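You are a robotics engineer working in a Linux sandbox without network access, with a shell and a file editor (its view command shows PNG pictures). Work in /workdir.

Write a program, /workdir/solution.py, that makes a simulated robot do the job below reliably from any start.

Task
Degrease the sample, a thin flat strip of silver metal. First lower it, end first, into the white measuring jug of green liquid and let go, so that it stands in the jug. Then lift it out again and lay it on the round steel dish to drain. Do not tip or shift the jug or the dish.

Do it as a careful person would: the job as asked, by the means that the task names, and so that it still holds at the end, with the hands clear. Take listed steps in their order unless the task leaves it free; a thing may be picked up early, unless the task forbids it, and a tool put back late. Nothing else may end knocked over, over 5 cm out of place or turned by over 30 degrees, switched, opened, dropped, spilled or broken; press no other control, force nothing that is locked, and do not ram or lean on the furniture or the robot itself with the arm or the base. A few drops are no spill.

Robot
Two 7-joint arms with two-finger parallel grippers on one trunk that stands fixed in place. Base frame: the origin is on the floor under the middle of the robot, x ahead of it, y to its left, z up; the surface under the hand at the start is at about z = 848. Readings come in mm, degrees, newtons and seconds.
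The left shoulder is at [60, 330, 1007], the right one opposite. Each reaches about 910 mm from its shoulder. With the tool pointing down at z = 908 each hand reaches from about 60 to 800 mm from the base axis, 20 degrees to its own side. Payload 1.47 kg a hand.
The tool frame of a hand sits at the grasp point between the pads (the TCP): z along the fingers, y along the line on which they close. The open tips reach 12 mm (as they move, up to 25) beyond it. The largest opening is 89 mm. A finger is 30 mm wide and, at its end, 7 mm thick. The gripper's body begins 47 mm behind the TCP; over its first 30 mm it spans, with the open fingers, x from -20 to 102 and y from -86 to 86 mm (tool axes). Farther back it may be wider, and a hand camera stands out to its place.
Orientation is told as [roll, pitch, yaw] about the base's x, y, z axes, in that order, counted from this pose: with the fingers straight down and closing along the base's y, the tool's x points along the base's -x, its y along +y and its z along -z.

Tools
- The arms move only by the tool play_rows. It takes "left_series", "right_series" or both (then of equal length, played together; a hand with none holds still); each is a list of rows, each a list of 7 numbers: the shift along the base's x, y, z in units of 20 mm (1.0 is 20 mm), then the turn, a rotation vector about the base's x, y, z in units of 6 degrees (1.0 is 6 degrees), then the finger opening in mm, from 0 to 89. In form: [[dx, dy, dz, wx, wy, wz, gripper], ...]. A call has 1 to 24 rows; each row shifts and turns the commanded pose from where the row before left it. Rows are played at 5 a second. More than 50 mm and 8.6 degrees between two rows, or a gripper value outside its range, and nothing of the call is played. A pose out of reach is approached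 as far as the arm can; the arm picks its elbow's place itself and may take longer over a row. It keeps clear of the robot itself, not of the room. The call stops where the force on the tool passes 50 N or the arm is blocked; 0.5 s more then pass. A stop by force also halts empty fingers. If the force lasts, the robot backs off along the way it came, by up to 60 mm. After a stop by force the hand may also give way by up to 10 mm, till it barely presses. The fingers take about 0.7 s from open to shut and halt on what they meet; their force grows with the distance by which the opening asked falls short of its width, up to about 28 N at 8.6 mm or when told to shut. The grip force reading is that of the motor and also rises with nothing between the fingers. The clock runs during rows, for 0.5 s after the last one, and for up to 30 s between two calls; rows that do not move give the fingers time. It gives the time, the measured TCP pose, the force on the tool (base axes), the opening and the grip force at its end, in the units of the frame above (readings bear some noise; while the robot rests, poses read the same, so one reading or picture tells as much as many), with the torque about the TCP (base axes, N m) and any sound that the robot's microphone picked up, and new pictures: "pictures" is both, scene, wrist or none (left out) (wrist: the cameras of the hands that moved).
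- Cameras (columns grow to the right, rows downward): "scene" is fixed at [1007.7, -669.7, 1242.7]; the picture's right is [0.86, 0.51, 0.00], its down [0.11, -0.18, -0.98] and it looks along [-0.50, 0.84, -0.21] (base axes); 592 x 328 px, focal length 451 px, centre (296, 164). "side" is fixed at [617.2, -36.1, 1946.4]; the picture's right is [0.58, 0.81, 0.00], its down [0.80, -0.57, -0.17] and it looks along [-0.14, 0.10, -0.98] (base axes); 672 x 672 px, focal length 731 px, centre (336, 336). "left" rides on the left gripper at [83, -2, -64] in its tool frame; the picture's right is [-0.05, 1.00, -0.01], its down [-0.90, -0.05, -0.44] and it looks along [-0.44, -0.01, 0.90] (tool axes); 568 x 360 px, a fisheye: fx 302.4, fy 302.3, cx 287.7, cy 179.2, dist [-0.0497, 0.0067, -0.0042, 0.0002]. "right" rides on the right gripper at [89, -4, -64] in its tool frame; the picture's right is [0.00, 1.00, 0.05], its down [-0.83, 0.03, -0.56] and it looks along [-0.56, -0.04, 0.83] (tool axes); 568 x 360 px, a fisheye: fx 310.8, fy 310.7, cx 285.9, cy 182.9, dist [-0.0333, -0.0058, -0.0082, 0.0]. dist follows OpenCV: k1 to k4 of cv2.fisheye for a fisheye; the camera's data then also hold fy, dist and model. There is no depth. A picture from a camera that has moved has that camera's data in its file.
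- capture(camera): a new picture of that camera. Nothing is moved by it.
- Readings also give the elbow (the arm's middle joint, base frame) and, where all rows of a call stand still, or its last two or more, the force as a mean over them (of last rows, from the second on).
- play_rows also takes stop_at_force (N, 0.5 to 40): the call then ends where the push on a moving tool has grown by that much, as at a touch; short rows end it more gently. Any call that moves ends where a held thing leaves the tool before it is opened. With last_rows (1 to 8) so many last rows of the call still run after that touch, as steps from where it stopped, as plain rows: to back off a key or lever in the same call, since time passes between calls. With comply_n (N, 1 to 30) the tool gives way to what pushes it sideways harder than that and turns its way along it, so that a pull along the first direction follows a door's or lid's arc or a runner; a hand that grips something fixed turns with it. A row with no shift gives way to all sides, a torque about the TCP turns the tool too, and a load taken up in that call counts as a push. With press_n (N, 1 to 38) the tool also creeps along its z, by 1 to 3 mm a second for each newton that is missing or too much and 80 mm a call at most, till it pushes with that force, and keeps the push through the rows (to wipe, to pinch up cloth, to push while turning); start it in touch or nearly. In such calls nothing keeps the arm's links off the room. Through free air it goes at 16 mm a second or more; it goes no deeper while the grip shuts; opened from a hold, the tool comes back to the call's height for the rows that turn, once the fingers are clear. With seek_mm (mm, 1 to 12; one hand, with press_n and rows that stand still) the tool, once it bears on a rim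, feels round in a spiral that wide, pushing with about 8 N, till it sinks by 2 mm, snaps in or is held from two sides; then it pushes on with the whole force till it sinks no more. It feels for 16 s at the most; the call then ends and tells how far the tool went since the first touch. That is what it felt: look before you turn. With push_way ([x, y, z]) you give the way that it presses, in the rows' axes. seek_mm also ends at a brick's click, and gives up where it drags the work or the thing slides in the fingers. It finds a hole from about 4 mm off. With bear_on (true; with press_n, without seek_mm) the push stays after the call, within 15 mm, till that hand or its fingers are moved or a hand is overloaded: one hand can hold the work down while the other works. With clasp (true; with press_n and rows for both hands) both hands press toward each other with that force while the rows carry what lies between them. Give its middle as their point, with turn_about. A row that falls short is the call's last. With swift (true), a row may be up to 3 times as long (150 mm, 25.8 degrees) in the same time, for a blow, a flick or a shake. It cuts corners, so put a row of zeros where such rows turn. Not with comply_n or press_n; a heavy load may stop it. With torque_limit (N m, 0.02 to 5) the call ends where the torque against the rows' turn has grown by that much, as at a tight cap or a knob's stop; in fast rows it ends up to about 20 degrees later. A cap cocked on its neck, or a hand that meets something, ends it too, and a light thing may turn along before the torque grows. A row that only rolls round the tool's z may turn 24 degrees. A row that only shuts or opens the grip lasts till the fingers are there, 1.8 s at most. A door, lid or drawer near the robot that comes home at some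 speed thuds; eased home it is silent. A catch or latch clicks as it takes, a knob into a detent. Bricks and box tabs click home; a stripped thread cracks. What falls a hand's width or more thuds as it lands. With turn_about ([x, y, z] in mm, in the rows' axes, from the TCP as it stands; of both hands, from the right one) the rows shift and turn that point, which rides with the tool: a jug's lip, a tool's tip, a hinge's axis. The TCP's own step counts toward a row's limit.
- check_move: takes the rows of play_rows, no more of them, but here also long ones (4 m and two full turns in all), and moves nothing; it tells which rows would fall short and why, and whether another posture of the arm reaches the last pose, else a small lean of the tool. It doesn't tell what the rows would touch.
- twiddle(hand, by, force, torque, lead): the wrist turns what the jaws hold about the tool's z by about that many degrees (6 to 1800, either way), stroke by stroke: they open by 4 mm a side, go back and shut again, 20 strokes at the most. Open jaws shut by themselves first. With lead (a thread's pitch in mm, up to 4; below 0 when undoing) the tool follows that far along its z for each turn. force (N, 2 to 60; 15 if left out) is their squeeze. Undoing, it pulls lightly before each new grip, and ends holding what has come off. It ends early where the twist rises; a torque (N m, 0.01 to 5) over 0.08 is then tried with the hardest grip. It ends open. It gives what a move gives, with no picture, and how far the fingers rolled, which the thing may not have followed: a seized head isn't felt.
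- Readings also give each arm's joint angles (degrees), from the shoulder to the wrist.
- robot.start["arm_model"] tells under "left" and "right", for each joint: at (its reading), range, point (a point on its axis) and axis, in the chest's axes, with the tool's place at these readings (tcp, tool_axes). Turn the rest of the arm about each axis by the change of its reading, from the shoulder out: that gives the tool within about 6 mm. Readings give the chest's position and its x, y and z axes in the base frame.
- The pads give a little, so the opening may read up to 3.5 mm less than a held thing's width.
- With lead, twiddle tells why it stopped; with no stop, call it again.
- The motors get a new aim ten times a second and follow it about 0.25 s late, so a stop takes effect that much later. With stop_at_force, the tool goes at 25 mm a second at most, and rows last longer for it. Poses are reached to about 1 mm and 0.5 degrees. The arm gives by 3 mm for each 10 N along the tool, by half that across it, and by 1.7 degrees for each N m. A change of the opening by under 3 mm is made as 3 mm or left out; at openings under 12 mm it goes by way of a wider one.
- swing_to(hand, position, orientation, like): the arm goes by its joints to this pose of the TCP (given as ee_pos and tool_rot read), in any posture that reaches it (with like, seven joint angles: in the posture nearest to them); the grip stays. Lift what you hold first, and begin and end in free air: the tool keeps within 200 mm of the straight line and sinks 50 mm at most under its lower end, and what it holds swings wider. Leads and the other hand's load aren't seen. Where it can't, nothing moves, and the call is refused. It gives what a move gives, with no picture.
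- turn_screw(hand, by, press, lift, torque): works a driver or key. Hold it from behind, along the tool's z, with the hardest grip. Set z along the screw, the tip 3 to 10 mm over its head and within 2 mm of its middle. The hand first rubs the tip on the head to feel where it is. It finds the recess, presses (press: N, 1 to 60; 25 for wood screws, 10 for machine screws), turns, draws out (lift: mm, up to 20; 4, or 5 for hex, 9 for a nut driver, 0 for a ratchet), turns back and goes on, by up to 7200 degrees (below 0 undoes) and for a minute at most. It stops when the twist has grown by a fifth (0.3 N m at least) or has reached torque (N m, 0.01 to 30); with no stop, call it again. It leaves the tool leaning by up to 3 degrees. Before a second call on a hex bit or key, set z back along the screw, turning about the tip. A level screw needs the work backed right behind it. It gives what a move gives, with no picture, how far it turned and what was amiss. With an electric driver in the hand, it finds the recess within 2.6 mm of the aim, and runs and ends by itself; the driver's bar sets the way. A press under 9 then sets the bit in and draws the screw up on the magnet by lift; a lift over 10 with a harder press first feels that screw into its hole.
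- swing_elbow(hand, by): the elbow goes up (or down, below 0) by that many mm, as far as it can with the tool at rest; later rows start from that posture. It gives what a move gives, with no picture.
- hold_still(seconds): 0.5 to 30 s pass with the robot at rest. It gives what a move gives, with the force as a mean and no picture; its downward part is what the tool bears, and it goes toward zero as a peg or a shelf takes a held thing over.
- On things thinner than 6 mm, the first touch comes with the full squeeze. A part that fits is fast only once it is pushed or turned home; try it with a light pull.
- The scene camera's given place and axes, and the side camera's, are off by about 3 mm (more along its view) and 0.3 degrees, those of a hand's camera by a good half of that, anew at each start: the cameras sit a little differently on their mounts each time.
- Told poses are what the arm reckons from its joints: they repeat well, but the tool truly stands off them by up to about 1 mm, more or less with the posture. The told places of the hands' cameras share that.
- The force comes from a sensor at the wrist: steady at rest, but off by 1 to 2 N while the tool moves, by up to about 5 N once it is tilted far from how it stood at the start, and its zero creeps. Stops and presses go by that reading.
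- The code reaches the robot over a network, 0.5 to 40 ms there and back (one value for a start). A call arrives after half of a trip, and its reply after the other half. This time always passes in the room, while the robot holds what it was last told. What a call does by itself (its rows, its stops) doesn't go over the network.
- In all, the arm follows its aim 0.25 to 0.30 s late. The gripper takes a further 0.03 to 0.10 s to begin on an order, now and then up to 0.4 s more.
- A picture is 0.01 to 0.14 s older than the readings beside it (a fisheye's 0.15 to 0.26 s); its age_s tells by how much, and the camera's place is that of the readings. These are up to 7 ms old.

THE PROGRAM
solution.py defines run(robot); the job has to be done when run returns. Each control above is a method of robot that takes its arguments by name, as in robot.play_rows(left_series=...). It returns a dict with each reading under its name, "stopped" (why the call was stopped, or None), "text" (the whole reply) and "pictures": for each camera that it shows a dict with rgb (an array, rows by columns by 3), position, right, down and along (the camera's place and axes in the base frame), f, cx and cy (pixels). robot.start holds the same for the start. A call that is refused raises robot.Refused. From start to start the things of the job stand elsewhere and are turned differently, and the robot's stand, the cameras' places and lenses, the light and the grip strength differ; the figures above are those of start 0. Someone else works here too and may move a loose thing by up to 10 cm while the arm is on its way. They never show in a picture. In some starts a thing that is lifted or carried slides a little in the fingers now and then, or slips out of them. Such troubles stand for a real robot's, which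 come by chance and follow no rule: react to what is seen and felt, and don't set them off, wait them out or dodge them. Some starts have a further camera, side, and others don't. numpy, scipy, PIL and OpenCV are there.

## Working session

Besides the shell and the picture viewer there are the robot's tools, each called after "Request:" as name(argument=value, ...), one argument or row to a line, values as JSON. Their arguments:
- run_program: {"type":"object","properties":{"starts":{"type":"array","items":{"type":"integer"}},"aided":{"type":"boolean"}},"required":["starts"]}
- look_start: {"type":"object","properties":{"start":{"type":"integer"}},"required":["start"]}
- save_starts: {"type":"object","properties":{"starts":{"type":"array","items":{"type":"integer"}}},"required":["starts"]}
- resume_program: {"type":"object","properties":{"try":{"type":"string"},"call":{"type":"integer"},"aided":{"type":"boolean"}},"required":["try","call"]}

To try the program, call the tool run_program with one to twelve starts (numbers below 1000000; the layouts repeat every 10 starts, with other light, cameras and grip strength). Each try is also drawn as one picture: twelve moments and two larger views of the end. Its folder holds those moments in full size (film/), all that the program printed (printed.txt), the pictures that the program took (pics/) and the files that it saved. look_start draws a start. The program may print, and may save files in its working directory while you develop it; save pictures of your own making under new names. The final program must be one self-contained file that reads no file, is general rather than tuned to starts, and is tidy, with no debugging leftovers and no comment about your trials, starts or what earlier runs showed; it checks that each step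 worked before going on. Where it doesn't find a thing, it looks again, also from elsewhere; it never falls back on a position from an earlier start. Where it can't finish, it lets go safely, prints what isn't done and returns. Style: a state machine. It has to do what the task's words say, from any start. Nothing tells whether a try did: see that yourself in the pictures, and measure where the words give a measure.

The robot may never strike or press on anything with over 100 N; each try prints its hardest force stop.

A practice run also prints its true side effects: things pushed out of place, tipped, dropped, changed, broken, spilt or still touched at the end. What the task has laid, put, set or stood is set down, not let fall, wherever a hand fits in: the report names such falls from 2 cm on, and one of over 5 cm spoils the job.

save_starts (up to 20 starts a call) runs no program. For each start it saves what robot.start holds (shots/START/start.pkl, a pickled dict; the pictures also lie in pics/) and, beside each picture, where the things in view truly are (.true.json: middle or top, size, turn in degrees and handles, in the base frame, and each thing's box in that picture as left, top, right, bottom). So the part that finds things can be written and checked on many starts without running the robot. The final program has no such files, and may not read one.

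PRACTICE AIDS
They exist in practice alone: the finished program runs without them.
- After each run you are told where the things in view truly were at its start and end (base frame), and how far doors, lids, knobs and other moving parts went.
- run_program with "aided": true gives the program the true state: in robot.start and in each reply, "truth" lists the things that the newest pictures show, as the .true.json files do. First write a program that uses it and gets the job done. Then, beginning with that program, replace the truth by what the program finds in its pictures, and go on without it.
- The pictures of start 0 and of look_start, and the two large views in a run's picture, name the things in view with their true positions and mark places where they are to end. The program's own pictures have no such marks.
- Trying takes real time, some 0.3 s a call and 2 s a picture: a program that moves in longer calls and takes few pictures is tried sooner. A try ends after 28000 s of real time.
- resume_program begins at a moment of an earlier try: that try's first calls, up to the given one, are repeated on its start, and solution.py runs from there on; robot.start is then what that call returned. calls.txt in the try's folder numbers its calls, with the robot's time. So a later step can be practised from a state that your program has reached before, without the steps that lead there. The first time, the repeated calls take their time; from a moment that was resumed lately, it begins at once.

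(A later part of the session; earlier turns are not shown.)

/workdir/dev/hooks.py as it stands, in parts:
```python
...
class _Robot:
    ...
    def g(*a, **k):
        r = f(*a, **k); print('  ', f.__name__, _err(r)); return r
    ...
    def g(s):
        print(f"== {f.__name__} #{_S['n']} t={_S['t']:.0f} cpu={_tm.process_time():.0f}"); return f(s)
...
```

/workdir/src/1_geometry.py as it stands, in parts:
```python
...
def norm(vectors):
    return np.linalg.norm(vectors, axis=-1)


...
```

```bash
cd /workdir && cat > dev/rel.py <<'E'
import sys,glob,re,numpy as np
for f in sorted(glob.glob(f'/workdir/runs/{sys.argv[1]}*/printed.txt')):
    print('---',f.split('/')[-2]); prev=None; out=''; k=0; n=0
    for l in open(f):
        if l.startswith('=='): st=l.split()[1]
        if not l.startswith('    #'): continue
        m=re.search(r'rel \[(.*?)\]',l); g=re.search(r' g([\d.]+)/([\d.]+)',l); t=re.search(r' t(\d+)',l)
        w=l.split()
        if m and float(g[1])>20:
            r=np.array(m[1].split(),float); k+=1
            if prev is None: out=f"{w[0]} {w[1]} grip {g[1]}/{g[2]} {r[[0,2]].round()} t{t[1]}"; k=0; prev=r
            elif np.linalg.norm(r-prev)>2.2: out+=f" | +{k} {w[1]} {w[2]} {(r-prev)[[0,2]].round()} t{t[1]}"; prev=r
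        elif prev is not None:
            n+=1
            if n<=int(sys.argv[2]): print(out,f"| +{k+1} {w[1]} {w[2]}",'OUT' if float(g[1])<30 else 'rel.',f"t{t[1]}")
            prev=None
E
python dev/rel.py 009 9
```

```text
--- 009_start130
#42 66s grip 40.0/27.7 [-59.  22.] t0 | +15 103s play_ rel. t80
#284 334s grip 40.3/27.5 [-31.  58.] t80 | +5 345s swing [2. 2.] t37 | +9 362s play_ [2. 1.] t25 | +12 366s play_ rel. t13
--- 009_start131
#41 65s grip 40.0/28.1 [-59.  22.] t0 | +3 77s swing OUT t0
#73 110s grip 40.0/27.9 [-59.  22.] t0 | +2 112s play_ OUT t0
#100 149s grip 40.0/27.7 [-59.  22.] t0 | +2 152s play_ OUT t0
#127 188s grip 40.0/28.2 [-59.  22.] t0 | +12 220s play_ rel. t82
#169 253s grip 40.0/27.8 [18. 60.] t82 | +5 264s swing [-1.  1.] t47 | +6 265s swing [-3.  2.] t27 | +7 267s swing [-5.  1.] t33 | +8 274s swing [-2.  1.] t22 | +10 284s play_ [-5.  0.] t25 | +13 288s play_ rel. t13
--- 009_start132
#38 58s grip 40.0/19.1 [-60.  22.] t0 | +11 91s play_ rel. t77
#78 118s grip 40.0/20.0 [-58.  17.] t78 | +7 131s swing [1. 3.] t17 | +12 145s play_ rel. t13
--- 009_start133
#37 57s grip 40.0/20.3 [-57.  22.] t0 | +2 60s play_ OUT t0
#65 93s grip 40.0/19.9 [-60.  22.] t0 | +3 103s swing [-0.  5.] t5 | +8 116s play_ [-3.  2.] t81 | +11 123s play_ rel. t80
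#104 148s grip 40.0/19.4 [-37.  56.] t80 | +4 158s swing [3. 6.] t55 | +5 160s swing [58. 11.] t86 | +7 165s play_ [2. 2.] t86 | +14 190s play_ rel. t80
#163 220s grip 40.0/20.1 [20. 65.] t80 | +2 222s play_ OUT t82
#208 283s grip 40.0/20.4 [-72.  18.] t121 | +9 307s play_ rel. t102
--- 009_start134
#55 78s grip 40.0/28.1 [-60.  23.] t0 | +12 113s play_ rel. t81
#125 154s grip 40.3/27.7 [46. 46.] t81 | +8 177s play_ rel. t71
#164 207s grip 40.0/27.8 [48. 48.] t71 | +2 212s play_ [-1.  3.] t74 | +8 230s play_ rel. t71
#203 261s grip 40.0/27.8 [47. 50.] t71 | +1 263s play_ [-1.  3.] t73 | +5 277s play_ [3. 7.] t83 | +8 282s play_ rel. t77
#255 325s grip 40.0/27.6 [43. 51.] t77 | +2 330s play_ [2. 4.] t80 | +8 348s play_ rel. t72
#293 378s grip 40.0/28.0 [48. 49.] t72 | +8 402s play_ rel. t70
--- 009_start135
#64 88s grip 40.0/28.3 [-60.  22.] t0 | +6 145s play_ rel. t0
--- 009_start136
#41 63s grip 40.0/25.8 [-58.  21.] t0 | +2 66s play_ OUT t0
#70 102s grip 40.0/25.9 [-60.  22.] t0 | +5 115s swing [1. 5.] t57 | +13 143s play_ rel. t79
#128 174s grip 40.5/26.3 [20. 60.] t79 | +5 185s swing [-3.  1.] t37 | +6 187s swing [-31.   5.] t58 | +14 217s play_ [2. 1.] t81 | +16 223s play_ rel. t78
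#198 250s grip 40.0/25.6 [22. 60.] t78 | +3 261s swing [1. 3.] t84 | +8 276s play_ rel. t77
#235 305s grip 40.0/25.8 [21. 61.] t77 | +7 325s play_ [0. 3.] t84 | +8 326s play_ rel. t79
#272 354s grip 40.0/25.7 [23. 60.] t79 | +8 377s play_ rel. t78
#309 406s grip 40.0/26.2 [21. 61.] t78 | +8 428s play_ rel. t77
#346 457s grip 40.0/25.9 [20. 61.] t77 | +2 462s play_ [-0.  2.] t79 | +8 481s play_ rel. t76
#383 510s grip 40.0/26.1 [21. 63.] t76 | +8 532s play_ rel. t76
--- 009_start137
#41 64s grip 40.1/28.2 [-60.  21.] t0 | +12 95s play_ rel. t78
#84 126s grip 40.1/27.9 [18. 62.] t78 | +11 153s play_ rel. t13
--- 009_start138
#41 63s grip 40.0/27.7 [-58.  22.] t0 | +5 78s swing OUT t0
#86 108s grip 40.0/27.5 [-60.  22.] t0 | +8 124s swing [-4.  3.] t79 | +14 139s play_ rel. t78
#130 172s grip 40.0/28.0 [-59.  19.] t78 | +2 177s play_ [-2.  2.] t79 | +4 182s swing [-2.  3.] t53 | +5 183s swing [0. 6.] t35 | +6 184s swing [0. 4.] t29 | +13 206s play_ rel. t13
--- 009_start139
#41 68s grip 40.0/27.8 [-59.  21.] t0 | +12 102s play_ rel. t77
#84 133s grip 40.0/28.0 [18. 61.] t77 | +6 147s swing [-2.  1.] t57 | +8 150s swing [-2.  4.] t82 | +12 168s swing [-4.  3.] t66 | +14 171s swing [-2.  1.] t73 | +18 192s swing [-3.  3.] t81 | +23 199s swing [-0.  3.] t86 | +31 230s play_ rel. t78
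#190 260s grip 40.0/27.4 [19. 65.] t78 | +1 262s play_ [10.  8.] t81 | +9 286s play_ rel. t103
#230 320s grip 40.0/27.9 [-56.  20.] t103 | +6 372s swing [1. 3.] t176 | +10 382s play_ rel. t176
```

```bash
cd /workdir && grep -h 'SEE measure_hold' runs/009*/printed.txt | wc -l; for s in 130 131 134 135 136 138; do echo "-- $s"; grep -E 'SEE measure_hold|PLAN take' runs/009_start$s/printed.txt | uniq -w 22 -u | head -0; grep -E 'SEE measure_hold' runs/009_start$s/printed.txt | sed -e 's/size.*ERR/ERR/' -e 's/strip \[[^]]*\]//' -e 's/SEE measure_hold//' | head -7; done; echo; grep -h 'SEE find_vessel' runs/009*/printed.txt | sed -e 's/SEE find_vessel//' -e 's/handle None//' | cut -c1-120
```

```text
120
-- 130
   v06 sup 0.74 [0.86, 0.7, 0.84, 0.23]  az 178.5 tilt 1.4 ERR [ 0.6 -0.3 -2.8] (yaw -1.0 tilt 0)
   v09 sup 0.79 [0.97, 0.92, 0.0, 0.3]  az -44.0 tilt 76.9 ERR [ 1.5 -1.2 -4.2] (yaw 137.0 tilt 79)
   v63 sup 0.67 [0.87, 0.6, 0.59, 0.13]  az -42.0 tilt 75.0 ERR [-4.   2.2  2.6] (yaw 132.0 tilt 80)
   v66 sup 0.71 [0.82, 0.66, 0.64, 0.71]  az 134.9 tilt 26.7 ERR [-1.5  2.5  2.1] (yaw -46.0 tilt 27)
   v71 sup 0.71 [0.81, 0.66, 0.62, 0.74]  az 134.9 tilt 26.9 ERR [-1.5  2.5  2. ] (yaw -46.0 tilt 27)
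   v74 sup 0.64 [0.91, 0.43, 0.6, 0.63]  az 119.8 tilt 12.9 ERR [-1.4  4.3  3.6] (yaw -61.0 tilt 19)
-- 131
   v06 sup 0.65 [0.9, 0.77, 0.0, 0.28]  az -107.5 tilt 0.1 ERR [ 0.6  2.4 -0.6] (yaw 72.0 tilt 0)
   v24 sup 0.74 [0.89, 0.98, 0.89, 0.07]  az 35.3 tilt 0.5 ERR [-1.8 -0.8 -0.5] (yaw 36.0 tilt 0)
   v27 sup 0.63 [0.92, 0.77, 0.56, 0.37]  az -44.6 tilt 77.0 ERR [-0.5  1.4 -1.6] (yaw -43.0 tilt 80)
   v33 sup 0.89 [0.89, 0.95, 0.99, 0.59]  az -44.9 tilt 80.2 ERR [1.3 0.1 0.3] (yaw -46.0 tilt 82)
   v36 sup 0.67 [0.93, 0.49, 0.99, 0.32]  az -150.0 tilt 33.1 ERR [-0.7  1.7 -2.3] (yaw -150.0 tilt 33)
   v41 sup 0.67 [0.92, 0.5, 0.95, 0.36]  az -150.0 tilt 33.5 ERR [-0.5  1.8 -1.5] (yaw -150.0 tilt 33)
   v44 sup 0.74 [0.86, 0.81, 0.96, 0.38]  az -150.1 tilt 21.6 ERR [-0.4  0.9 -0.3] (yaw -150.0 tilt 21)
-- 134
   v10 sup 0.81 [0.79, 0.82, 0.76, 0.0]  az 53.0 tilt 1.3 ERR [-1.5 -0.9 -3.7] (yaw 53.0 tilt 0)
   v13 sup 0.72 [0.93, 0.74, 0.71, 0.52]  az -0.6 tilt 74.6 ERR [-0.1  0.6 -3.5] (yaw -1.0 tilt 78)
   v18 sup 0.69 [0.93, 0.73, 0.56, 0.52]  az -0.7 tilt 74.7 ERR [ 0.1  0.4 -4.5] (yaw 0.0 tilt 78)
   v21 sup 0.66 [0.96, 0.7, 0.45, 0.58]  az 0.3 tilt 79.5 ERR [ 0.1 -0.1 -4.6] (yaw 1.0 tilt 84)
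   v30 sup 0.53 [0.77, 0.32, 0.75, 0.45]  az 4.4 tilt 85.6 ERR [9.7 1.4 1.1] (yaw 8.0 tilt 81)
   v33 sup 0.62 [0.87, 0.36, 0.86, 0.48]  az 0.1 tilt 78.4 ERR [8.7 1.1 0.2] (yaw 3.0 tilt 76)
   v39 sup 0.76 [0.96, 0.47, 0.99, 0.6]  az 5.5 tilt 78.3 ERR [ 5.2  0.6 -1.5] (yaw 5.0 tilt 74)
-- 135
   v10 sup 0.85 [0.83, 0.69, 0.89, 0.92]  az -52.8 tilt 2.5 ERR [ 1.1 -0.   1.8] (yaw -53.0 tilt 0)
   v15 sup 0.85 [0.83, 0.68, 0.89, 0.93]  az -52.8 tilt 2.5 ERR [ 1.1 -0.   1.9] (yaw -53.0 tilt 0)
   v20 sup 0.85 [0.83, 0.68, 0.89, 0.93]  az -52.8 tilt 2.5 ERR [ 1.1 -0.   1.9] (yaw -53.0 tilt 0)
   v25 sup 0.85 [0.83, 0.67, 0.89, 0.93]  az -52.8 tilt 2.5 ERR [ 1.1 -0.   1.9] (yaw -53.0 tilt 0)
   v30 sup 0.85 [0.83, 0.67, 0.89, 0.93]  az -52.8 tilt 2.5 ERR [ 1.1 -0.   1.9] (yaw -53.0 tilt 0)
   v35 sup 0.85 [0.83, 0.68, 0.89, 0.94]  az -52.8 tilt 2.5 ERR [ 1.1 -0.   1.9] (yaw -53.0 tilt 0)
   v40 sup 0.85 [0.83, 0.67, 0.89, 0.95]  az -52.8 tilt 2.5 ERR [ 1.1 -1.   1.9] (yaw -53.0 tilt 0)
-- 136
   v11 sup 0.82 [0.91, 0.67, 0.87, 0.0]  az 40.8 tilt 0.3 ERR [-1.2 -0.4 -0.2] (yaw -139.0 tilt 0)
   v14 sup 0.80 [0.97, 0.97, 0.66, 0.6]  az -42.8 tilt 82.5 ERR [ 1.7 -0.6 -4.1] (yaw 138.0 tilt 84)
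   v19 sup 0.80 [0.98, 0.97, 0.66, 0.62]  az -42.8 tilt 82.5 ERR [ 1.7 -0.6 -4.2] (yaw 138.0 tilt 84)
   v22 sup 0.84 [0.97, 0.96, 0.72, 0.69]  az -45.2 tilt 80.1 ERR [ 1.1 -1.2 -4.1] (yaw 135.0 tilt 81)
   v28 sup 0.72 [0.65, 0.57, 0.94, 0.0]  az -44.7 tilt 79.4 ERR [-0.  -1.3  1. ] (yaw 131.0 tilt 79)
   v31 sup 0.88 [0.97, 0.9, 0.73, 0.23]  az -164.8 tilt 57.0 ERR [ 1.2 -1.5 -5.2] (yaw 15.0 tilt 58)
   v36 sup 0.87 [0.97, 0.89, 0.72, 0.23]  az -164.8 tilt 57.0 ERR [ 1.2 -1.5 -5.1] (yaw 15.0 tilt 58)
-- 138
   v06 sup 0.65 [0.93, 0.71, 0.8, 0.19]  az -151.2 tilt 2.9 ERR [ 1.6 -0.1 -5.5] (yaw -151.0 tilt 0)
   v11 sup 0.60 [0.92, 0.74, 0.57, 0.18]  az -151.2 tilt 1.4 ERR [ 3.1  1.2 -5.4] (yaw -151.0 tilt 0)
   v19 sup 0.64 [0.91, 0.64, 0.74, 0.21]  az -140.9 tilt 3.1 ERR [ 2.6  1.2 -6. ] (yaw -141.0 tilt 0)
   v22 sup 0.83 [0.91, 0.78, 0.98, 0.74]  az -0.3 tilt 77.7 ERR [ 1.5 -0.2 -2. ] (yaw 0.0 tilt 79)
   v28 sup 0.80 [0.91, 0.67, 0.96, 0.72]  az -2.1 tilt 77.1 ERR [ 1.6  0.5 -3.4] (yaw -2.0 tilt 79)
   v31 sup 0.78 [0.95, 0.75, 0.84, 0.34]  az -75.0 tilt 28.5 ERR [-1.4  3.5 -2.5] (yaw -75.0 tilt 29)
   v36 sup 0.77 [0.95, 0.76, 0.81, 0.32]  az -75.0 tilt 28.5 ERR [-1.4  3.5 -2.6] (yaw -75.0 tilt 29)

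   v01 sup 0.81 [0.83, 0.78] jug [620.6 -26.3 959. ] r 47.7 h 109.3  ERR [-1.3 -0.2  1. ] yaw 27.0
   v02 sup 0.80 [0.79, 0.81] dish [793.   86.1 890.6] r 75.0 h 42.6  ERR [-1.  -0.9  0.6] yaw 111.0
   v01 sup 0.81 [0.82, 0.81] jug [ 595.  -153.4  961.2] r 48.1 h 110.3  ERR [-1.1  0.6  0.2] yaw 3.0
   v02 sup 0.77 [0.74, 0.79] dish [746.9  98.3 893.5] r 75.0 h 42.6  ERR [-1.1  0.3  0.5] yaw -62.0
   v01 sup 0.79 [0.78, 0.79] jug [705.   64.3 962.9] r 48.1 h 110.3  ERR [ 0.1  0.4 -0.1] yaw -26.0
   v02 sup 0.74 [0.75, 0.73] dish [575.3 171.7 894.5] r 75.2 h 42.7  ERR [ 0.3 -0.3  0.5] yaw -21.0
   v01 sup 0.87 [0.85, 0.89] jug [ 783.5 -222.1  964.7] r 47.8 h 109.5  ERR [-0.7 -0.5  0.7] yaw -35.0
   v02 sup 0.80 [0.78, 0.82] dish [ 626.  -108.9  895.8] r 75.0 h 42.6  ERR [-0.  -0.9 -0.2] yaw -77.0
   v58 sup 0.81 [0.77, 0.86] jug [ 799.7 -213.9  964.5] r 47.8 h 109.5  ERR [-0.5  0.3  0.5] yaw -9.0
   v01 sup 0.87 [0.83, 0.9] jug [ 827.5 -151.7  961.1] r 47.9 h 109.8  ERR [0.2 0.6 1.1] yaw 35.0
   v02 sup 0.74 [0.72, 0.75] dish [833.1 114.5 892.6] r 75.2 h 42.7  ERR [ 0.1 -0.5  0.6] yaw -155.0
   v01 sup 0.79 [0.79, 0.8] jug [717.4  52.7 959. ] r 47.7 h 109.4  ERR [0.4 0.1 1. ] yaw 48.0
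   v02 sup 0.80 [0.8, 0.8] dish [851.8 -43.9 890.3] r 75.5 h 42.9  ERR [-0.2  0.1  0.3] yaw 177.0
   v01 sup 0.89 [0.86, 0.91] jug [ 634.8 -212.8  959. ] r 47.9 h 109.9  ERR [ 1.1 -0.8  0. ] yaw -51.0
   v02 sup 0.79 [0.78, 0.81] dish [855.   -8.4 889.3] r 76.0 h 43.1  ERR [ 2.  -1.4 -1.7] yaw -33.0
   v01 sup 0.86 [0.82, 0.9] jug [ 659.7 -148.   956.3] r 47.7 h 109.2  ERR [-0.6 -0.7  0.3] yaw -125.0
   v02 sup 0.78 [0.82, 0.74] dish [739.4 179.4 887.5] r 75.0 h 42.6  ERR [-0.6 -0.6 -0.5] yaw -174.0
   v01 sup 0.83 [0.83, 0.84] jug [801.8 -97.2 969.4] r 47.5 h 108.9  ERR [-0.6 -0.4  0.4] yaw 143.0
   v02 sup 0.80 [0.82, 0.79] dish [606.4  10.5 901.2] r 74.7 h 42.4  ERR [ 0.4 -0.5  1.2] yaw -49.0
   v01 sup 0.85 [0.81, 0.88] jug [596.4  40.4 955.8] r 47.9 h 109.8  ERR [-1.2  0.1 -0.2] yaw -24.0
   v02 sup 0.77 [0.77, 0.77] dish [734.7 262.1 887.8] r 75.3 h 42.7  ERR [-1.3  0.1 -0.2] yaw 0.0
```

```bash
cd /workdir && sed -n '/#58 /,/#82 /p' runs/009_start130/printed.txt | cut -c1-170 | sed 's/size.*ERR/ERR/'; echo; sed -n '/#233 /,/#242 /p' runs/009_start133/printed.txt | cut -c1-170
```

```text
    #233 316s swing r [ 758.1 -192.2 1072.9] F[ 0.4  0.6 -0.1] g52.5/0.0 dq 0 bar [814.0, -215.0, 927.0] y-166.0 t102 
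  SEE strip_near v52 sup 0.86 [0.82, 0.9] strip [ 886.6 -161.5  856.6] az 39.0 tilt 0.0 size [140.4  38.8   6. ] ERR [ 72.6  53.5 -70.4] (yaw -166.0 tilt 102)
== take #235 t=317 cpu=63
  PLAN take left cost inf slant -0 roll 0 g [59.6  0.  21.9] az 39 rise 0.0 tool [ 932.9 -124.   878.4]
TAKE: no hand can take the strip where it is
== recover #235 t=317 cpu=63
  SEE check_vessels v53 sup 0.81 [0.86, 0.74, 0.91, 0.68] jug [ 783.5 -222.1  964.7] r 47.8 h 111.1 handle 324 ERR [-4.6 -0.2  0.7] yaw -34.0
  SEE check_vessels v54 sup 0.95 [0.93, 0.95, 0.96, 0.0] dish [ 626.  -108.9  895.8] r 75.0 h 42.2 handle None ERR [-0.  -0.9 -0.2] yaw -77.0
== find_vessels #240 t=321 cpu=63
== find_strip #240 t=321 cpu=63
    #241 323s swing r [ 819.  -229.5 1029.6] F[ 0.2  0.4 -1. ] g52.5/0.1 dq 0 bar [814.0, -215.0, 927.0] y-166.0 t102 
   !! moved jug [803.0, -232.0, 909.0] -> [818.0, -217.0, 909.0]
    #244 326s swing r [ 797.1 -125.5 1031.5] F[ 0.2  0.4 -0.3] g52.5/0.0 dq 0 bar [805.0, -188.0, 928.0] y-71.0 t106 
  SEE strip_near v55 sup 0.69 [0.84, 0.53] strip [ 935.8 -123.3  856.6] az 38.2 tilt 0.0 size [140.4  38.8   6. ] ERR [130.8  64.7 -71.4] (yaw -71.0 tilt 106)
== take #246 t=327 cpu=66
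  PLAN take left cost inf slant -0 roll 0 g [59.6  0.  21.9] az 38 rise 0.0 tool [982.6 -86.4 878.4]
TAKE: no hand can take the strip where it is
== recover #246 t=327 cpu=66
  SEE check_vessels v56 sup 0.48 [0.44, 0.38, 0.71, 0.35] jug [ 783.5 -222.1  964.7] r 47.8 h 111.1 handle 324 ERR [-16.7  -7.9   0.7] yaw -9.0
RECOVER: the jug is no longer where it was
== recover #251 t=331 cpu=66
  SEE check_vessels v57 sup 0.94 [0.93, 0.0, 0.97, 0.72] dish [ 626.  -108.9  895.8] r 75.0 h 42.2 handle None ERR [-0.  -0.9 -0.2] yaw -77.0
== find_vessels #256 t=332 cpu=66
    #257 335s swing r [ 564.4 -245.7 1126.1] F[ 0.   0.7 -0.1] g52.5/0.1 dq 2 bar [805.0, -188.0, 928.0] y-71.0 t106 
    #258 337s swing r [ 331.3 -367.1 1221. ] F[-0.1  0.8 -1.8] g52.5/0.0 dq 17 bar [805.0, -188.0, 928.0] y-71.0 t106 
    #264 341s swing r [ 544.5 -308.5 1141.9] F[ 0.1  0.4 -1.3] g52.5/0.0 dq 0 bar [805.0, -188.0, 928.0] y-71.0 t106 
    #265 344s swing r [ 755.8 -251.4 1064.5] F[ 0.2  0.5 -0.5] g52.5/0.0 dq 0 bar [805.0, -188.0, 928.0] y-71.0 t106 
    #268 347s swing r [ 747.3 -195.1 1063. ] F[0.5 0.5 0. ] g52.5/0.1 dq 2 bar [805.0, -188.0, 928.0] y-71.0 t106 
  SEE find_vessel v58 sup 0.81 [0.77, 0.86] jug [ 799.7 -213.9  964.5] r 47.8 h 109.5 handle None ERR [-0.5  0.3  0.5] yaw -9.0
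   fit_handle jug [ 799.7 -213.9  964.5] r 47.8 h 109.5 handle 350 ERR [-0.5  0.3  0.5] yaw -9.0
== find_strip #270 t=348 cpu=69
    #271 352s swing r [ 825.7 -219.6 1068.2] F[-0.1  0.9 -0.9] g52.5/0.0 dq 0 bar [805.0, -188.0, 928.0] y-71.0 t106 
    #274 356s swing r [ 794.3  -84.6 1068.4] F[ 0.4  0.7 -0.4] g52.5/0.0 dq 1 bar [805.0, -188.0, 928.0] y-71.0 t106 
  SEE strip_near v59 sup 0.68 [0.73, 0.63] strip [973. -21. 858.] az 127.1 tilt 0.0 size [140.4  38.8   6. ] ERR [168. 167. -70.] (yaw -71.0 tilt 106)
== take #276 t=357 cpu=71
  PLAN take left cost inf slant -0 roll 0 g [58.   0.  21.9] az 127 rise 0.0 tool [938.   25.2 879.8]
TAKE: no hand can take the strip where it is
== recover #276 t=357 cpu=71
  SEE check_vessels v60 sup 0.86 [0.88, 0.77, 0.98, 0.69] jug [ 799.7 -213.9  964.5] r 47.8 h 109.5 handle 350 ERR [-0.5  0.3  0.5] yaw -9.0
  SEE check_vessels v61 sup 0.90 [0.89, 0.0, 0.96, 0.82] dish [ 626.  -108.9  895.8] r 75.0 h 40.8 handle None ERR [-0.  -0.9 -0.2] yaw -77.0
== find_vessels #281 t=359 cpu=71
== find_strip #281 t=359 cpu=71
    #282 361s swing r [ 840.2 -140.1 1044. ] F[ 0.   0.7 -1.3] g52.5/0.0 dq 1 bar [805.0, -188.0, 928.0] y-71.0 t106 
    #285 364s swing r [ 818.1  -73.8 1043.8] F[ 0.3  0.6 -0.8] g52.5/0.1 dq 1 bar [805.0, -188.0, 928.0] y-71.0 t106 
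    #286 366s swing r [ 796.1   -7.5 1043.8] F[ 0.3  0.8 -0.6] g52.5/0.1 dq 1 bar [805.0, -188.0, 928.0] y-71.0 t106 
  SEE strip_near v62 sup 0.70 [0.65, 0.74] strip [1017.7    5.1  858. ] az 38.6 tilt 0.0 size [140.4  38.8   6. ] ERR [212.7 193.1 -70. ] (yaw -71.0 tilt 106)
== take #288 t=367 cpu=73
  PLAN take left cost inf slant -0 roll 0 g [58.   0.  21.9] az 39 rise 0.0 tool [1063.    41.4  879.8]
TAKE: no hand can take the strip where it is
== recover #288 t=367 cpu=73
  SEE check_vessels v63 sup 0.86 [0.9, 0.99, 1.0, 0.67] jug [ 799.7 -213.9  964.5] r 47.8 h 109.5 handle 350 ERR [-0.5  0.3  0.5] yaw -9.0
  SEE check_vessels v64 sup 0.89 [0.88, 0.0, 0.97, 0.83] dish [ 626.  -108.9  895.8] r 75.0 h 40.8 handle None ERR [-0.  -0.9 -0.2] yaw -77.0
== find_vessels #293 t=369 cpu=73
== find_strip #293 t=369 cpu=73
    #294 371s swing r [ 840.6   16.6 1043.5] F[ 0.3  0.9 -0.7] g52.5/0.0 dq 4 bar [805.0, -188.0, 928.0] y-71.0 t106 
    #297 374s swing r [ 886.7 -114.9 1043.7] F[ 0.   0.9 -1.1] g52.5/0.1 dq 1 bar [805.0, -188.0, 928.0] y-71.0 t106 
  SEE strip_near v65 sup 0.64 [0.61, 0.67] strip [1057.9   29.3  858. ] az 39.1 tilt 0.0 size [140.4  38.8   6. ] ERR [252.9 217.3 -70. ] (yaw -71.0 tilt 106)
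== take #299 t=375 cpu=75
  PLAN take left cost inf slant -0 roll 0 g [58.   0.  21.9] az 39 rise 0.0 tool [1102.9   65.9  879.8]
TAKE: no hand can take the strip where it is
== recover #299 t=375 cpu=75
  SEE check_vessels v66 sup 0.90 [0.89, 0.0, 0.98, 0.16] jug [ 799.7 -213.9  964.5] r 47.8 h 109.5 handle 350 ERR [-0.5  0.3  0.5] yaw -9.0
  SEE check_vessels v67 sup 0.90 [0.9, 0.0, 0.96, 0.82] dish [ 626.  -108.9  895.8] r 75.0 h 40.8 handle None ERR [-0.  -0.9 -0.2] yaw -77.0
== find_vessels #304 t=378 cpu=75
== find_strip #304 t=378 cpu=75
    #305 380s swing r [ 608.7 -241.8 1132.8] F[ 0.   0.6 -0.5] g52.5/0.0 dq 1 bar [805.0, -188.0, 928.0] y-71.0 t106 
    #306 382s swing r [ 330.8 -368.3 1221.9] F[ 0.3  0.6 -1.8] g52.5/0.1 dq 4 bar [805.0, -188.0, 928.0] y-71.0 t106 
    #307 384s swing l [ 616.9  259.  1107.6] F[ 2.1 -3.2  0.8] g88.8/0.1 dq 0 bar [805.0, -188.0, 928.0] y-71.0 t106 
    #308 386s swing l [ 897.1  152.6 1007.6] F[ 2.6 -5.1  1.3] g88.8/0.0 dq 0 bar [805.0, -188.0, 928.0] y-71.0 t106 
    #311 389s swing l [ 876.8   87.4 1008.2] F[ 2.2 -3.7  1.1] g88.8/0.1 dq 0 bar [805.0, -188.0, 928.0] y-71.0 t106 
    #312 390s swing l [ 856.5   22.6 1008.4] F[ 3.  -4.7  1.7] g88.8/0.0 dq 1 bar [805.0, -188.0, 928.0] y-71.0 t106 
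  SEE strip_near v68 sup 0.63 [0.56, 0.71] strip [932.4  32.5 858. ] az 127.9 tilt 0.0 size [140.4  38.8   6. ] ERR [127.4 220.5 -70. ] (yaw -71.0 tilt 106)
== take #314 t=392 cpu=77
  PLAN take left cost inf slant -0 roll 0 g [58.   0.  21.9] az 128 rise 0.0 tool [896.7  78.3 879.8]
TAKE: no hand can take the strip where it is
== recover #314 t=392 cpu=77
  SEE check_vessels v69 sup 0.83 [0.9, 0.9, 0.0, 0.69] jug [ 799.7 -213.9  964.5] r 47.8 h 109.5 handle 350 ERR [-0.5  0.3  0.5] yaw -9.0
  SEE check_vessels v70 sup 0.89 [0.88, 0.94, 0.0, 0.86] dish [ 626.  -108.9  895.8] r 75.0 h 40.8 handle None ERR [-0.  -0.9 -0.2] yaw -77.0
== find_vessels #319 t=394 cpu=77
== find_strip #319 t=394 cpu=77
    #320 396s swing l [830.1  27.9 974.5] F[ 2.2 -3.1  1.4] g88.8/0.1 dq 1 bar [805.0, -188.0, 928.0] y-71.0 t106 
    #323 398s swing l [ 830.5   28.1 1005.2] F[ 2.1 -3.3  1.3] g88.8/0.1 dq 2 bar [805.0, -188.0, 928.0] y-71.0 t106 
    #324 399s swing l [ 857.   104.8 1005.2] F[ 1.6 -3.5  0.8] g88.8/0.1 dq 0 bar [805.0, -188.0, 928.0] y-71.0 t106 
    #325 400s swing l [856.9 104.4 972.8] F[ 1.8 -3.3  0.9] g88.8/0.1 dq 3 bar [805.0, -188.0, 928.0] y-71.0 t106 
  SEE strip_near v71 sup 0.60 [0.8, 0.29] strip [915. 136. 858.] az 37.9 tilt 0.0 size [140.4  38.8   6. ] ERR [110. 324. -70.] (yaw -71.0 tilt 106)
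  SEE strip_near v72 sup 0.57 [0.83, 0.37] strip [957.1 110.4 891.6] az -139.8 tilt 12.6 size [140.4  38.8   6. ] ERR [152.1 298.4 -36.4] (yaw -71.0 tilt 106)
    #328 410s swing l [ 596.4  235.3 1095.6] F[ 1.9 -3.2  1.3] g88.8/0.1 dq 0 bar [805.0, -188.0, 928.0] y-71.0 t106 
    #329 412s swing l [ 335.6  367.3 1218.1] F[ 2.6 -5.3  1.9] g88.8/0.1 dq 40 bar [805.0, -188.0, 928.0] y-71.0 t106 
    #335 416s swing l [ 330.5  138.1 1088.4] F[ 1.3 -2.3  0.8] g88.8/0.1 dq 1 bar [805.0, -188.0, 928.0] y-71.0 t106 
    #336 418s swing l [324.9 -90.6 960.1] F[ 0.8 -1.2  0.4] g88.8/0.0 dq 1 bar [805.0, -188.0, 928.0] y-71.0 t106 
    #339 421s swing l [ 273.  -119.2  961.6] F[ 1.7 -2.3  0.7] g88.8/0.1 dq 2 bar [805.0, -188.0, 928.0] y-71.0 t106 
  SEE strip_near v73 sup 0.62 [0.58, 0.65] strip [333.6 -48.5 858. ] az 8.2 tilt 0.0 size [140.4  38.8   6. ] ERR [-471.4  139.5  -70. ] (yaw -71.0 tilt 106)
== take #341 t=422 cpu=86
  PLAN take right cost 4.4 slant -0 roll 180 g [58.   0.  21.9] az 8 rise 0.0 tool [391.  -40.2 879.8]
    #342 428s swing l [ 304.   124.8 1089.2] F[ 1.6 -2.2  0.8] g88.8/0.0 dq 0 bar [805.0, -188.0, 928.0] y-71.0 t106 
    #343 430s swing l [ 335.5  367.4 1217.7] F[ 2.3 -5.4  1.7] g88.8/0.0 dq 21 bar [805.0, -188.0, 928.0] y-71.0 t106 
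    #344 431s play_ r [ 330.8 -368.3 1221.9] F[ 0.   0.9 -1.8] g52.5/0.1  bar [805.0, -188.0, 928.0] y-71.0 t106 
    #345 434s swing r [ 360.9 -204.9 1081.8] F[ 0.1  0.1 -0.6] g52.5/0.1 dq 0 bar [805.0, -188.0, 928.0] y-71.0 t106 
    #346 435s swing r [391.  -40.4 941.9] F[0.1 0.1 0.3] g52.5/0.0 dq 2 bar [805.0, -188.0, 928.0] y-71.0 t106 
    #347 438s play_ r [391.5 -41.  912.3] F[0.2 0.3 0. ] g52.5/0.0  bar [805.0, -188.0, 928.0] y-71.0 t106 
  SEE approach v74 sup 0.32 [0.32] strip [334.6 -50.  858. ] az 8.5 tilt 0.0 size [140.4  38.8   6. ] ERR [-470.4  138.   -70. ] (yaw -71.0 tilt 106)
TAKE: the strip is no longer where it was
== recover #349 t=439 cpu=89
    #350 441s play_ r [391.1 -40.6 973.9] F[-0.1  0.1  0.1] g52.5/0.1  bar [805.0, -188.0, 928.0] y-71.0 t106 
  SEE check_vessels v75 sup 0.85 [0.88, 0.0, 0.97, 0.68] jug [ 799.7 -213.9  964.5] r 47.8 h 109.5 handle 350 ERR [-0.5  0.3  0.5] yaw -9.0
  SEE check_vessels v76 sup 0.89 [0.88, 0.0, 0.96, 0.83] dish [ 626.  -108.9  895.8] r 75.0 h 40.8 handle None ERR [-0.  -0.9 -0.2] yaw -77.0
== find_vessels #355 t=442 cpu=89
== find_strip #355 t=442 cpu=89
    #356 445s swing r [ 321.9 -104.5  965.8] F[ 0.1  0.2 -0.5] g52.5/0.0 dq 0 bar [805.0, -188.0, 928.0] y-71.0 t106 
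    #359 448s swing r [277.  -61.1 965.3] F[ 0.1  0.5 -0.1] g52.5/0.0 dq 1 bar [805.0, -188.0, 928.0] y-71.0 t106 
  SEE strip_near v77 sup 0.64 [0.76, 0.51] strip [326.4  30.4 858. ] az 158.5 tilt 0.0 size [140.4  38.8   6. ] ERR [-478.6  218.4  -70. ] (yaw -71.0 tilt 106)
== take #361 t=449 cpu=91
  PLAN take right cost 4.8 slant -0 roll 180 g [58.   0.  21.9] az -22 rise 0.0 tool [380.4   9.1 879.8]
    #362 454s play_ r [277.1 -61.1 965.4] F[ 0.1  0.5 -0.1] g52.5/0.0  bar [805.0, -188.0, 928.0] y-71.0 t106 
    #363 456s swing r [380.7   9.3 942. ] F[0.  0.  0.1] g52.5/0.0 dq 5 bar [805.0, -188.0, 928.0] y-71.0 t106 
    #364 459s play_ r [380.6   9.3 911.6] F[0.2 0.1 0.3] g52.5/0.1  bar [805.0, -188.0, 928.0] y-71.0 t106 
  SEE approach v78 sup 0.39 [0.39] strip [326.   30.6 858. ] az -21.6 tilt 0.0 size [140.4  38.8   6. ] ERR [-479.   218.6  -70. ] (yaw -71.0 tilt 106)
TAKE: the strip is no longer where it was
== recover #366 t=460 cpu=93
    #367 462s play_ r [380.9   9.2 973.8] F[0.3 0.  0. ] g52.5/0.0  bar [805.0, -188.0, 928.0] y-71.0 t106 
  SEE check_vessels v79 sup 0.85 [0.9, 0.0, 0.97, 0.69] jug [ 799.7 -213.9  964.5] r 47.8 h 109.5 handle 350 ERR [-0.5  0.3  0.5] yaw -9.0
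  SEE check_vessels v80 sup 0.89 [0.89, 0.0, 0.96, 0.84] dish [ 626.  -108.9  895.8] r 75.0 h 40.8 handle None ERR [-0.  -0.9 -0.2] yaw -77.0
== find_vessels #372 t=463 cpu=94
== find_strip #372 t=463 cpu=94
    #373 465s swing r [351.6  -8.5 969.8] F[0.4 0.  0. ] g52.5/0.0 dq 0 bar [805.0, -188.0, 928.0] y-71.0 t106 
    #374 467s swing r [322.  -27.  966.2] F[ 0.1  0.3 -0.4] g52.5/0.1 dq 1 bar [805.0, -188.0, 928.0] y-71.0 t106 
    #377 470s swing r [272.5  10.3 965.7] F[ 0.1  0.4 -0.1] g52.5/0.0 dq 0 bar [805.0, -188.0, 928.0] y-71.0 t106 
  SEE strip_near v81 sup 0.67 [0.64, 0.69] strip [348.1  24.6 858. ] az 38.2 tilt 0.0 size [140.4  38.8   6. ] ERR [-456.9  212.6  -70. ] (yaw -71.0 tilt 106)
== take #379 t=470 cpu=95
  PLAN take right cost 4.4 slant -0 roll 180 g [58.   0.  21.9] az 38 rise 0.0 tool [393.7  60.5 879.8]
    #380 476s play_ r [272.5  10.4 966. ] F[ 0.1  0.4 -0.1] g52.5/0.0  bar [805.0, -188.0, 928.0] y-71.0 t106 
    #381 477s swing r [394.3  60.6 941.4] F[0.  0.1 0.3] g52.5/0.0 dq 6 bar [805.0, -188.0, 928.0] y-71.0 t106 
    #382 480s play_ r [392.9  60.3 911.3] F[0.1 0.1 0. ] g52.5/0.1  bar [805.0, -188.0, 928.0] y-71.0 t106 
  SEE approach v82 sup 0.34 [0.34] strip [349.4  24.8 858. ] az 37.6 tilt 0.0 size [140.4  38.8   6. ] ERR [-455.6  212.8  -70. ] (yaw -71.0 tilt 106)
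TAKE: the strip is no longer where it was
== recover #384 t=481 cpu=98
    #385 483s play_ r [392.8  60.3 974. ] F[ 0.1 -0.1 -0.1] g52.5/0.2  bar [805.0, -188.0, 928.0] y-71.0 t106 
  SEE check_vessels v83 sup 0.86 [0.9, 0.0, 0.97, 0.69] jug [ 799.7 -213.9  964.5] r 47.8 h 109.5 handle 350 ERR [-0.5  0.3  0.5] yaw -9.0
  SEE check_vessels v84 sup 0.88 [0.88, 0.0, 0.94, 0.83] dish [ 626.  -108.9  895.8] r 75.0 h 40.8 handle None ERR [-0.  -0.9 -0.2] yaw -77.0
== find_vessels #390 t=484 cpu=98
== find_strip #390 t=484 cpu=98
    #391 486s swing r [341.8 -32.4 966.4] F[ 0.4  0.4 -0.5] g52.5/0.0 dq 1 bar [805.0, -188.0, 928.0] y-71.0 t106 
    #394 489s swing r [293.4   7.7 966.3] F[0.3 0.6 0. ] g52.5/0.1 dq 1 bar [805.0, -188.0, 928.0] y-71.0 t106 
  SEE strip_near v85 sup 0.68 [0.6, 0.76] strip [268.6 129.6 858. ] az 128.6 tilt 0.0 size [140.4  38.8   6. ] ERR [-536.4  317.6  -70. ] (yaw -71.0 tilt 106)
== take #396 t=490 cpu=100
  PLAN take right cost 4.3 slant -0 roll 180 g [58.   0.  21.9] az 129 rise 0.0 tool [232.3 174.9 879.8]
    #397 495s play_ r [293.7   7.4 966.2] F[0.5 0.3 0. ] g52.5/0.1  bar [805.0, -188.0, 928.0] y-71.0 t106 
    #398 497s swing r [232.  175.5 942. ] F[0.2 0.3 0.1] g52.5/0.1 dq 2 bar [805.0, -188.0, 928.0] y-71.0 t106 
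    #399 500s play_ r [233.3 174.1 911.7] F[ 0.1 -0.2  0.3] g52.5/0.1  bar [805.0, -188.0, 928.0] y-71.0 t106 
  SEE approach v86 sup 0.36 [0.36] strip [266.6 129.3 858. ] az 128.6 tilt 0.0 size [140.4  38.8   6. ] ERR [-538.4  317.3  -70. ] (yaw -71.0 tilt 106)
TAKE: the strip is no longer where it was
== finish #401 t=501 cpu=103
    #402 503s swing r [ 282.1  -96.9 1067.1] F[-0.1  0.2 -0.1] g52.5/0.1 dq 1 bar [805.0, -188.0, 928.0] y-71.0 t106 
    #403 505s swing r [ 331.1 -366.3 1221.3] F[-0.1  0.5 -1.6] g52.5/0.0 dq 17 bar [805.0, -188.0, 928.0] y-71.0 t106 
Not done: standing the strip in the jug, and laying the strip on the dish.
END 403 calls 505.3 s cpu 103
```

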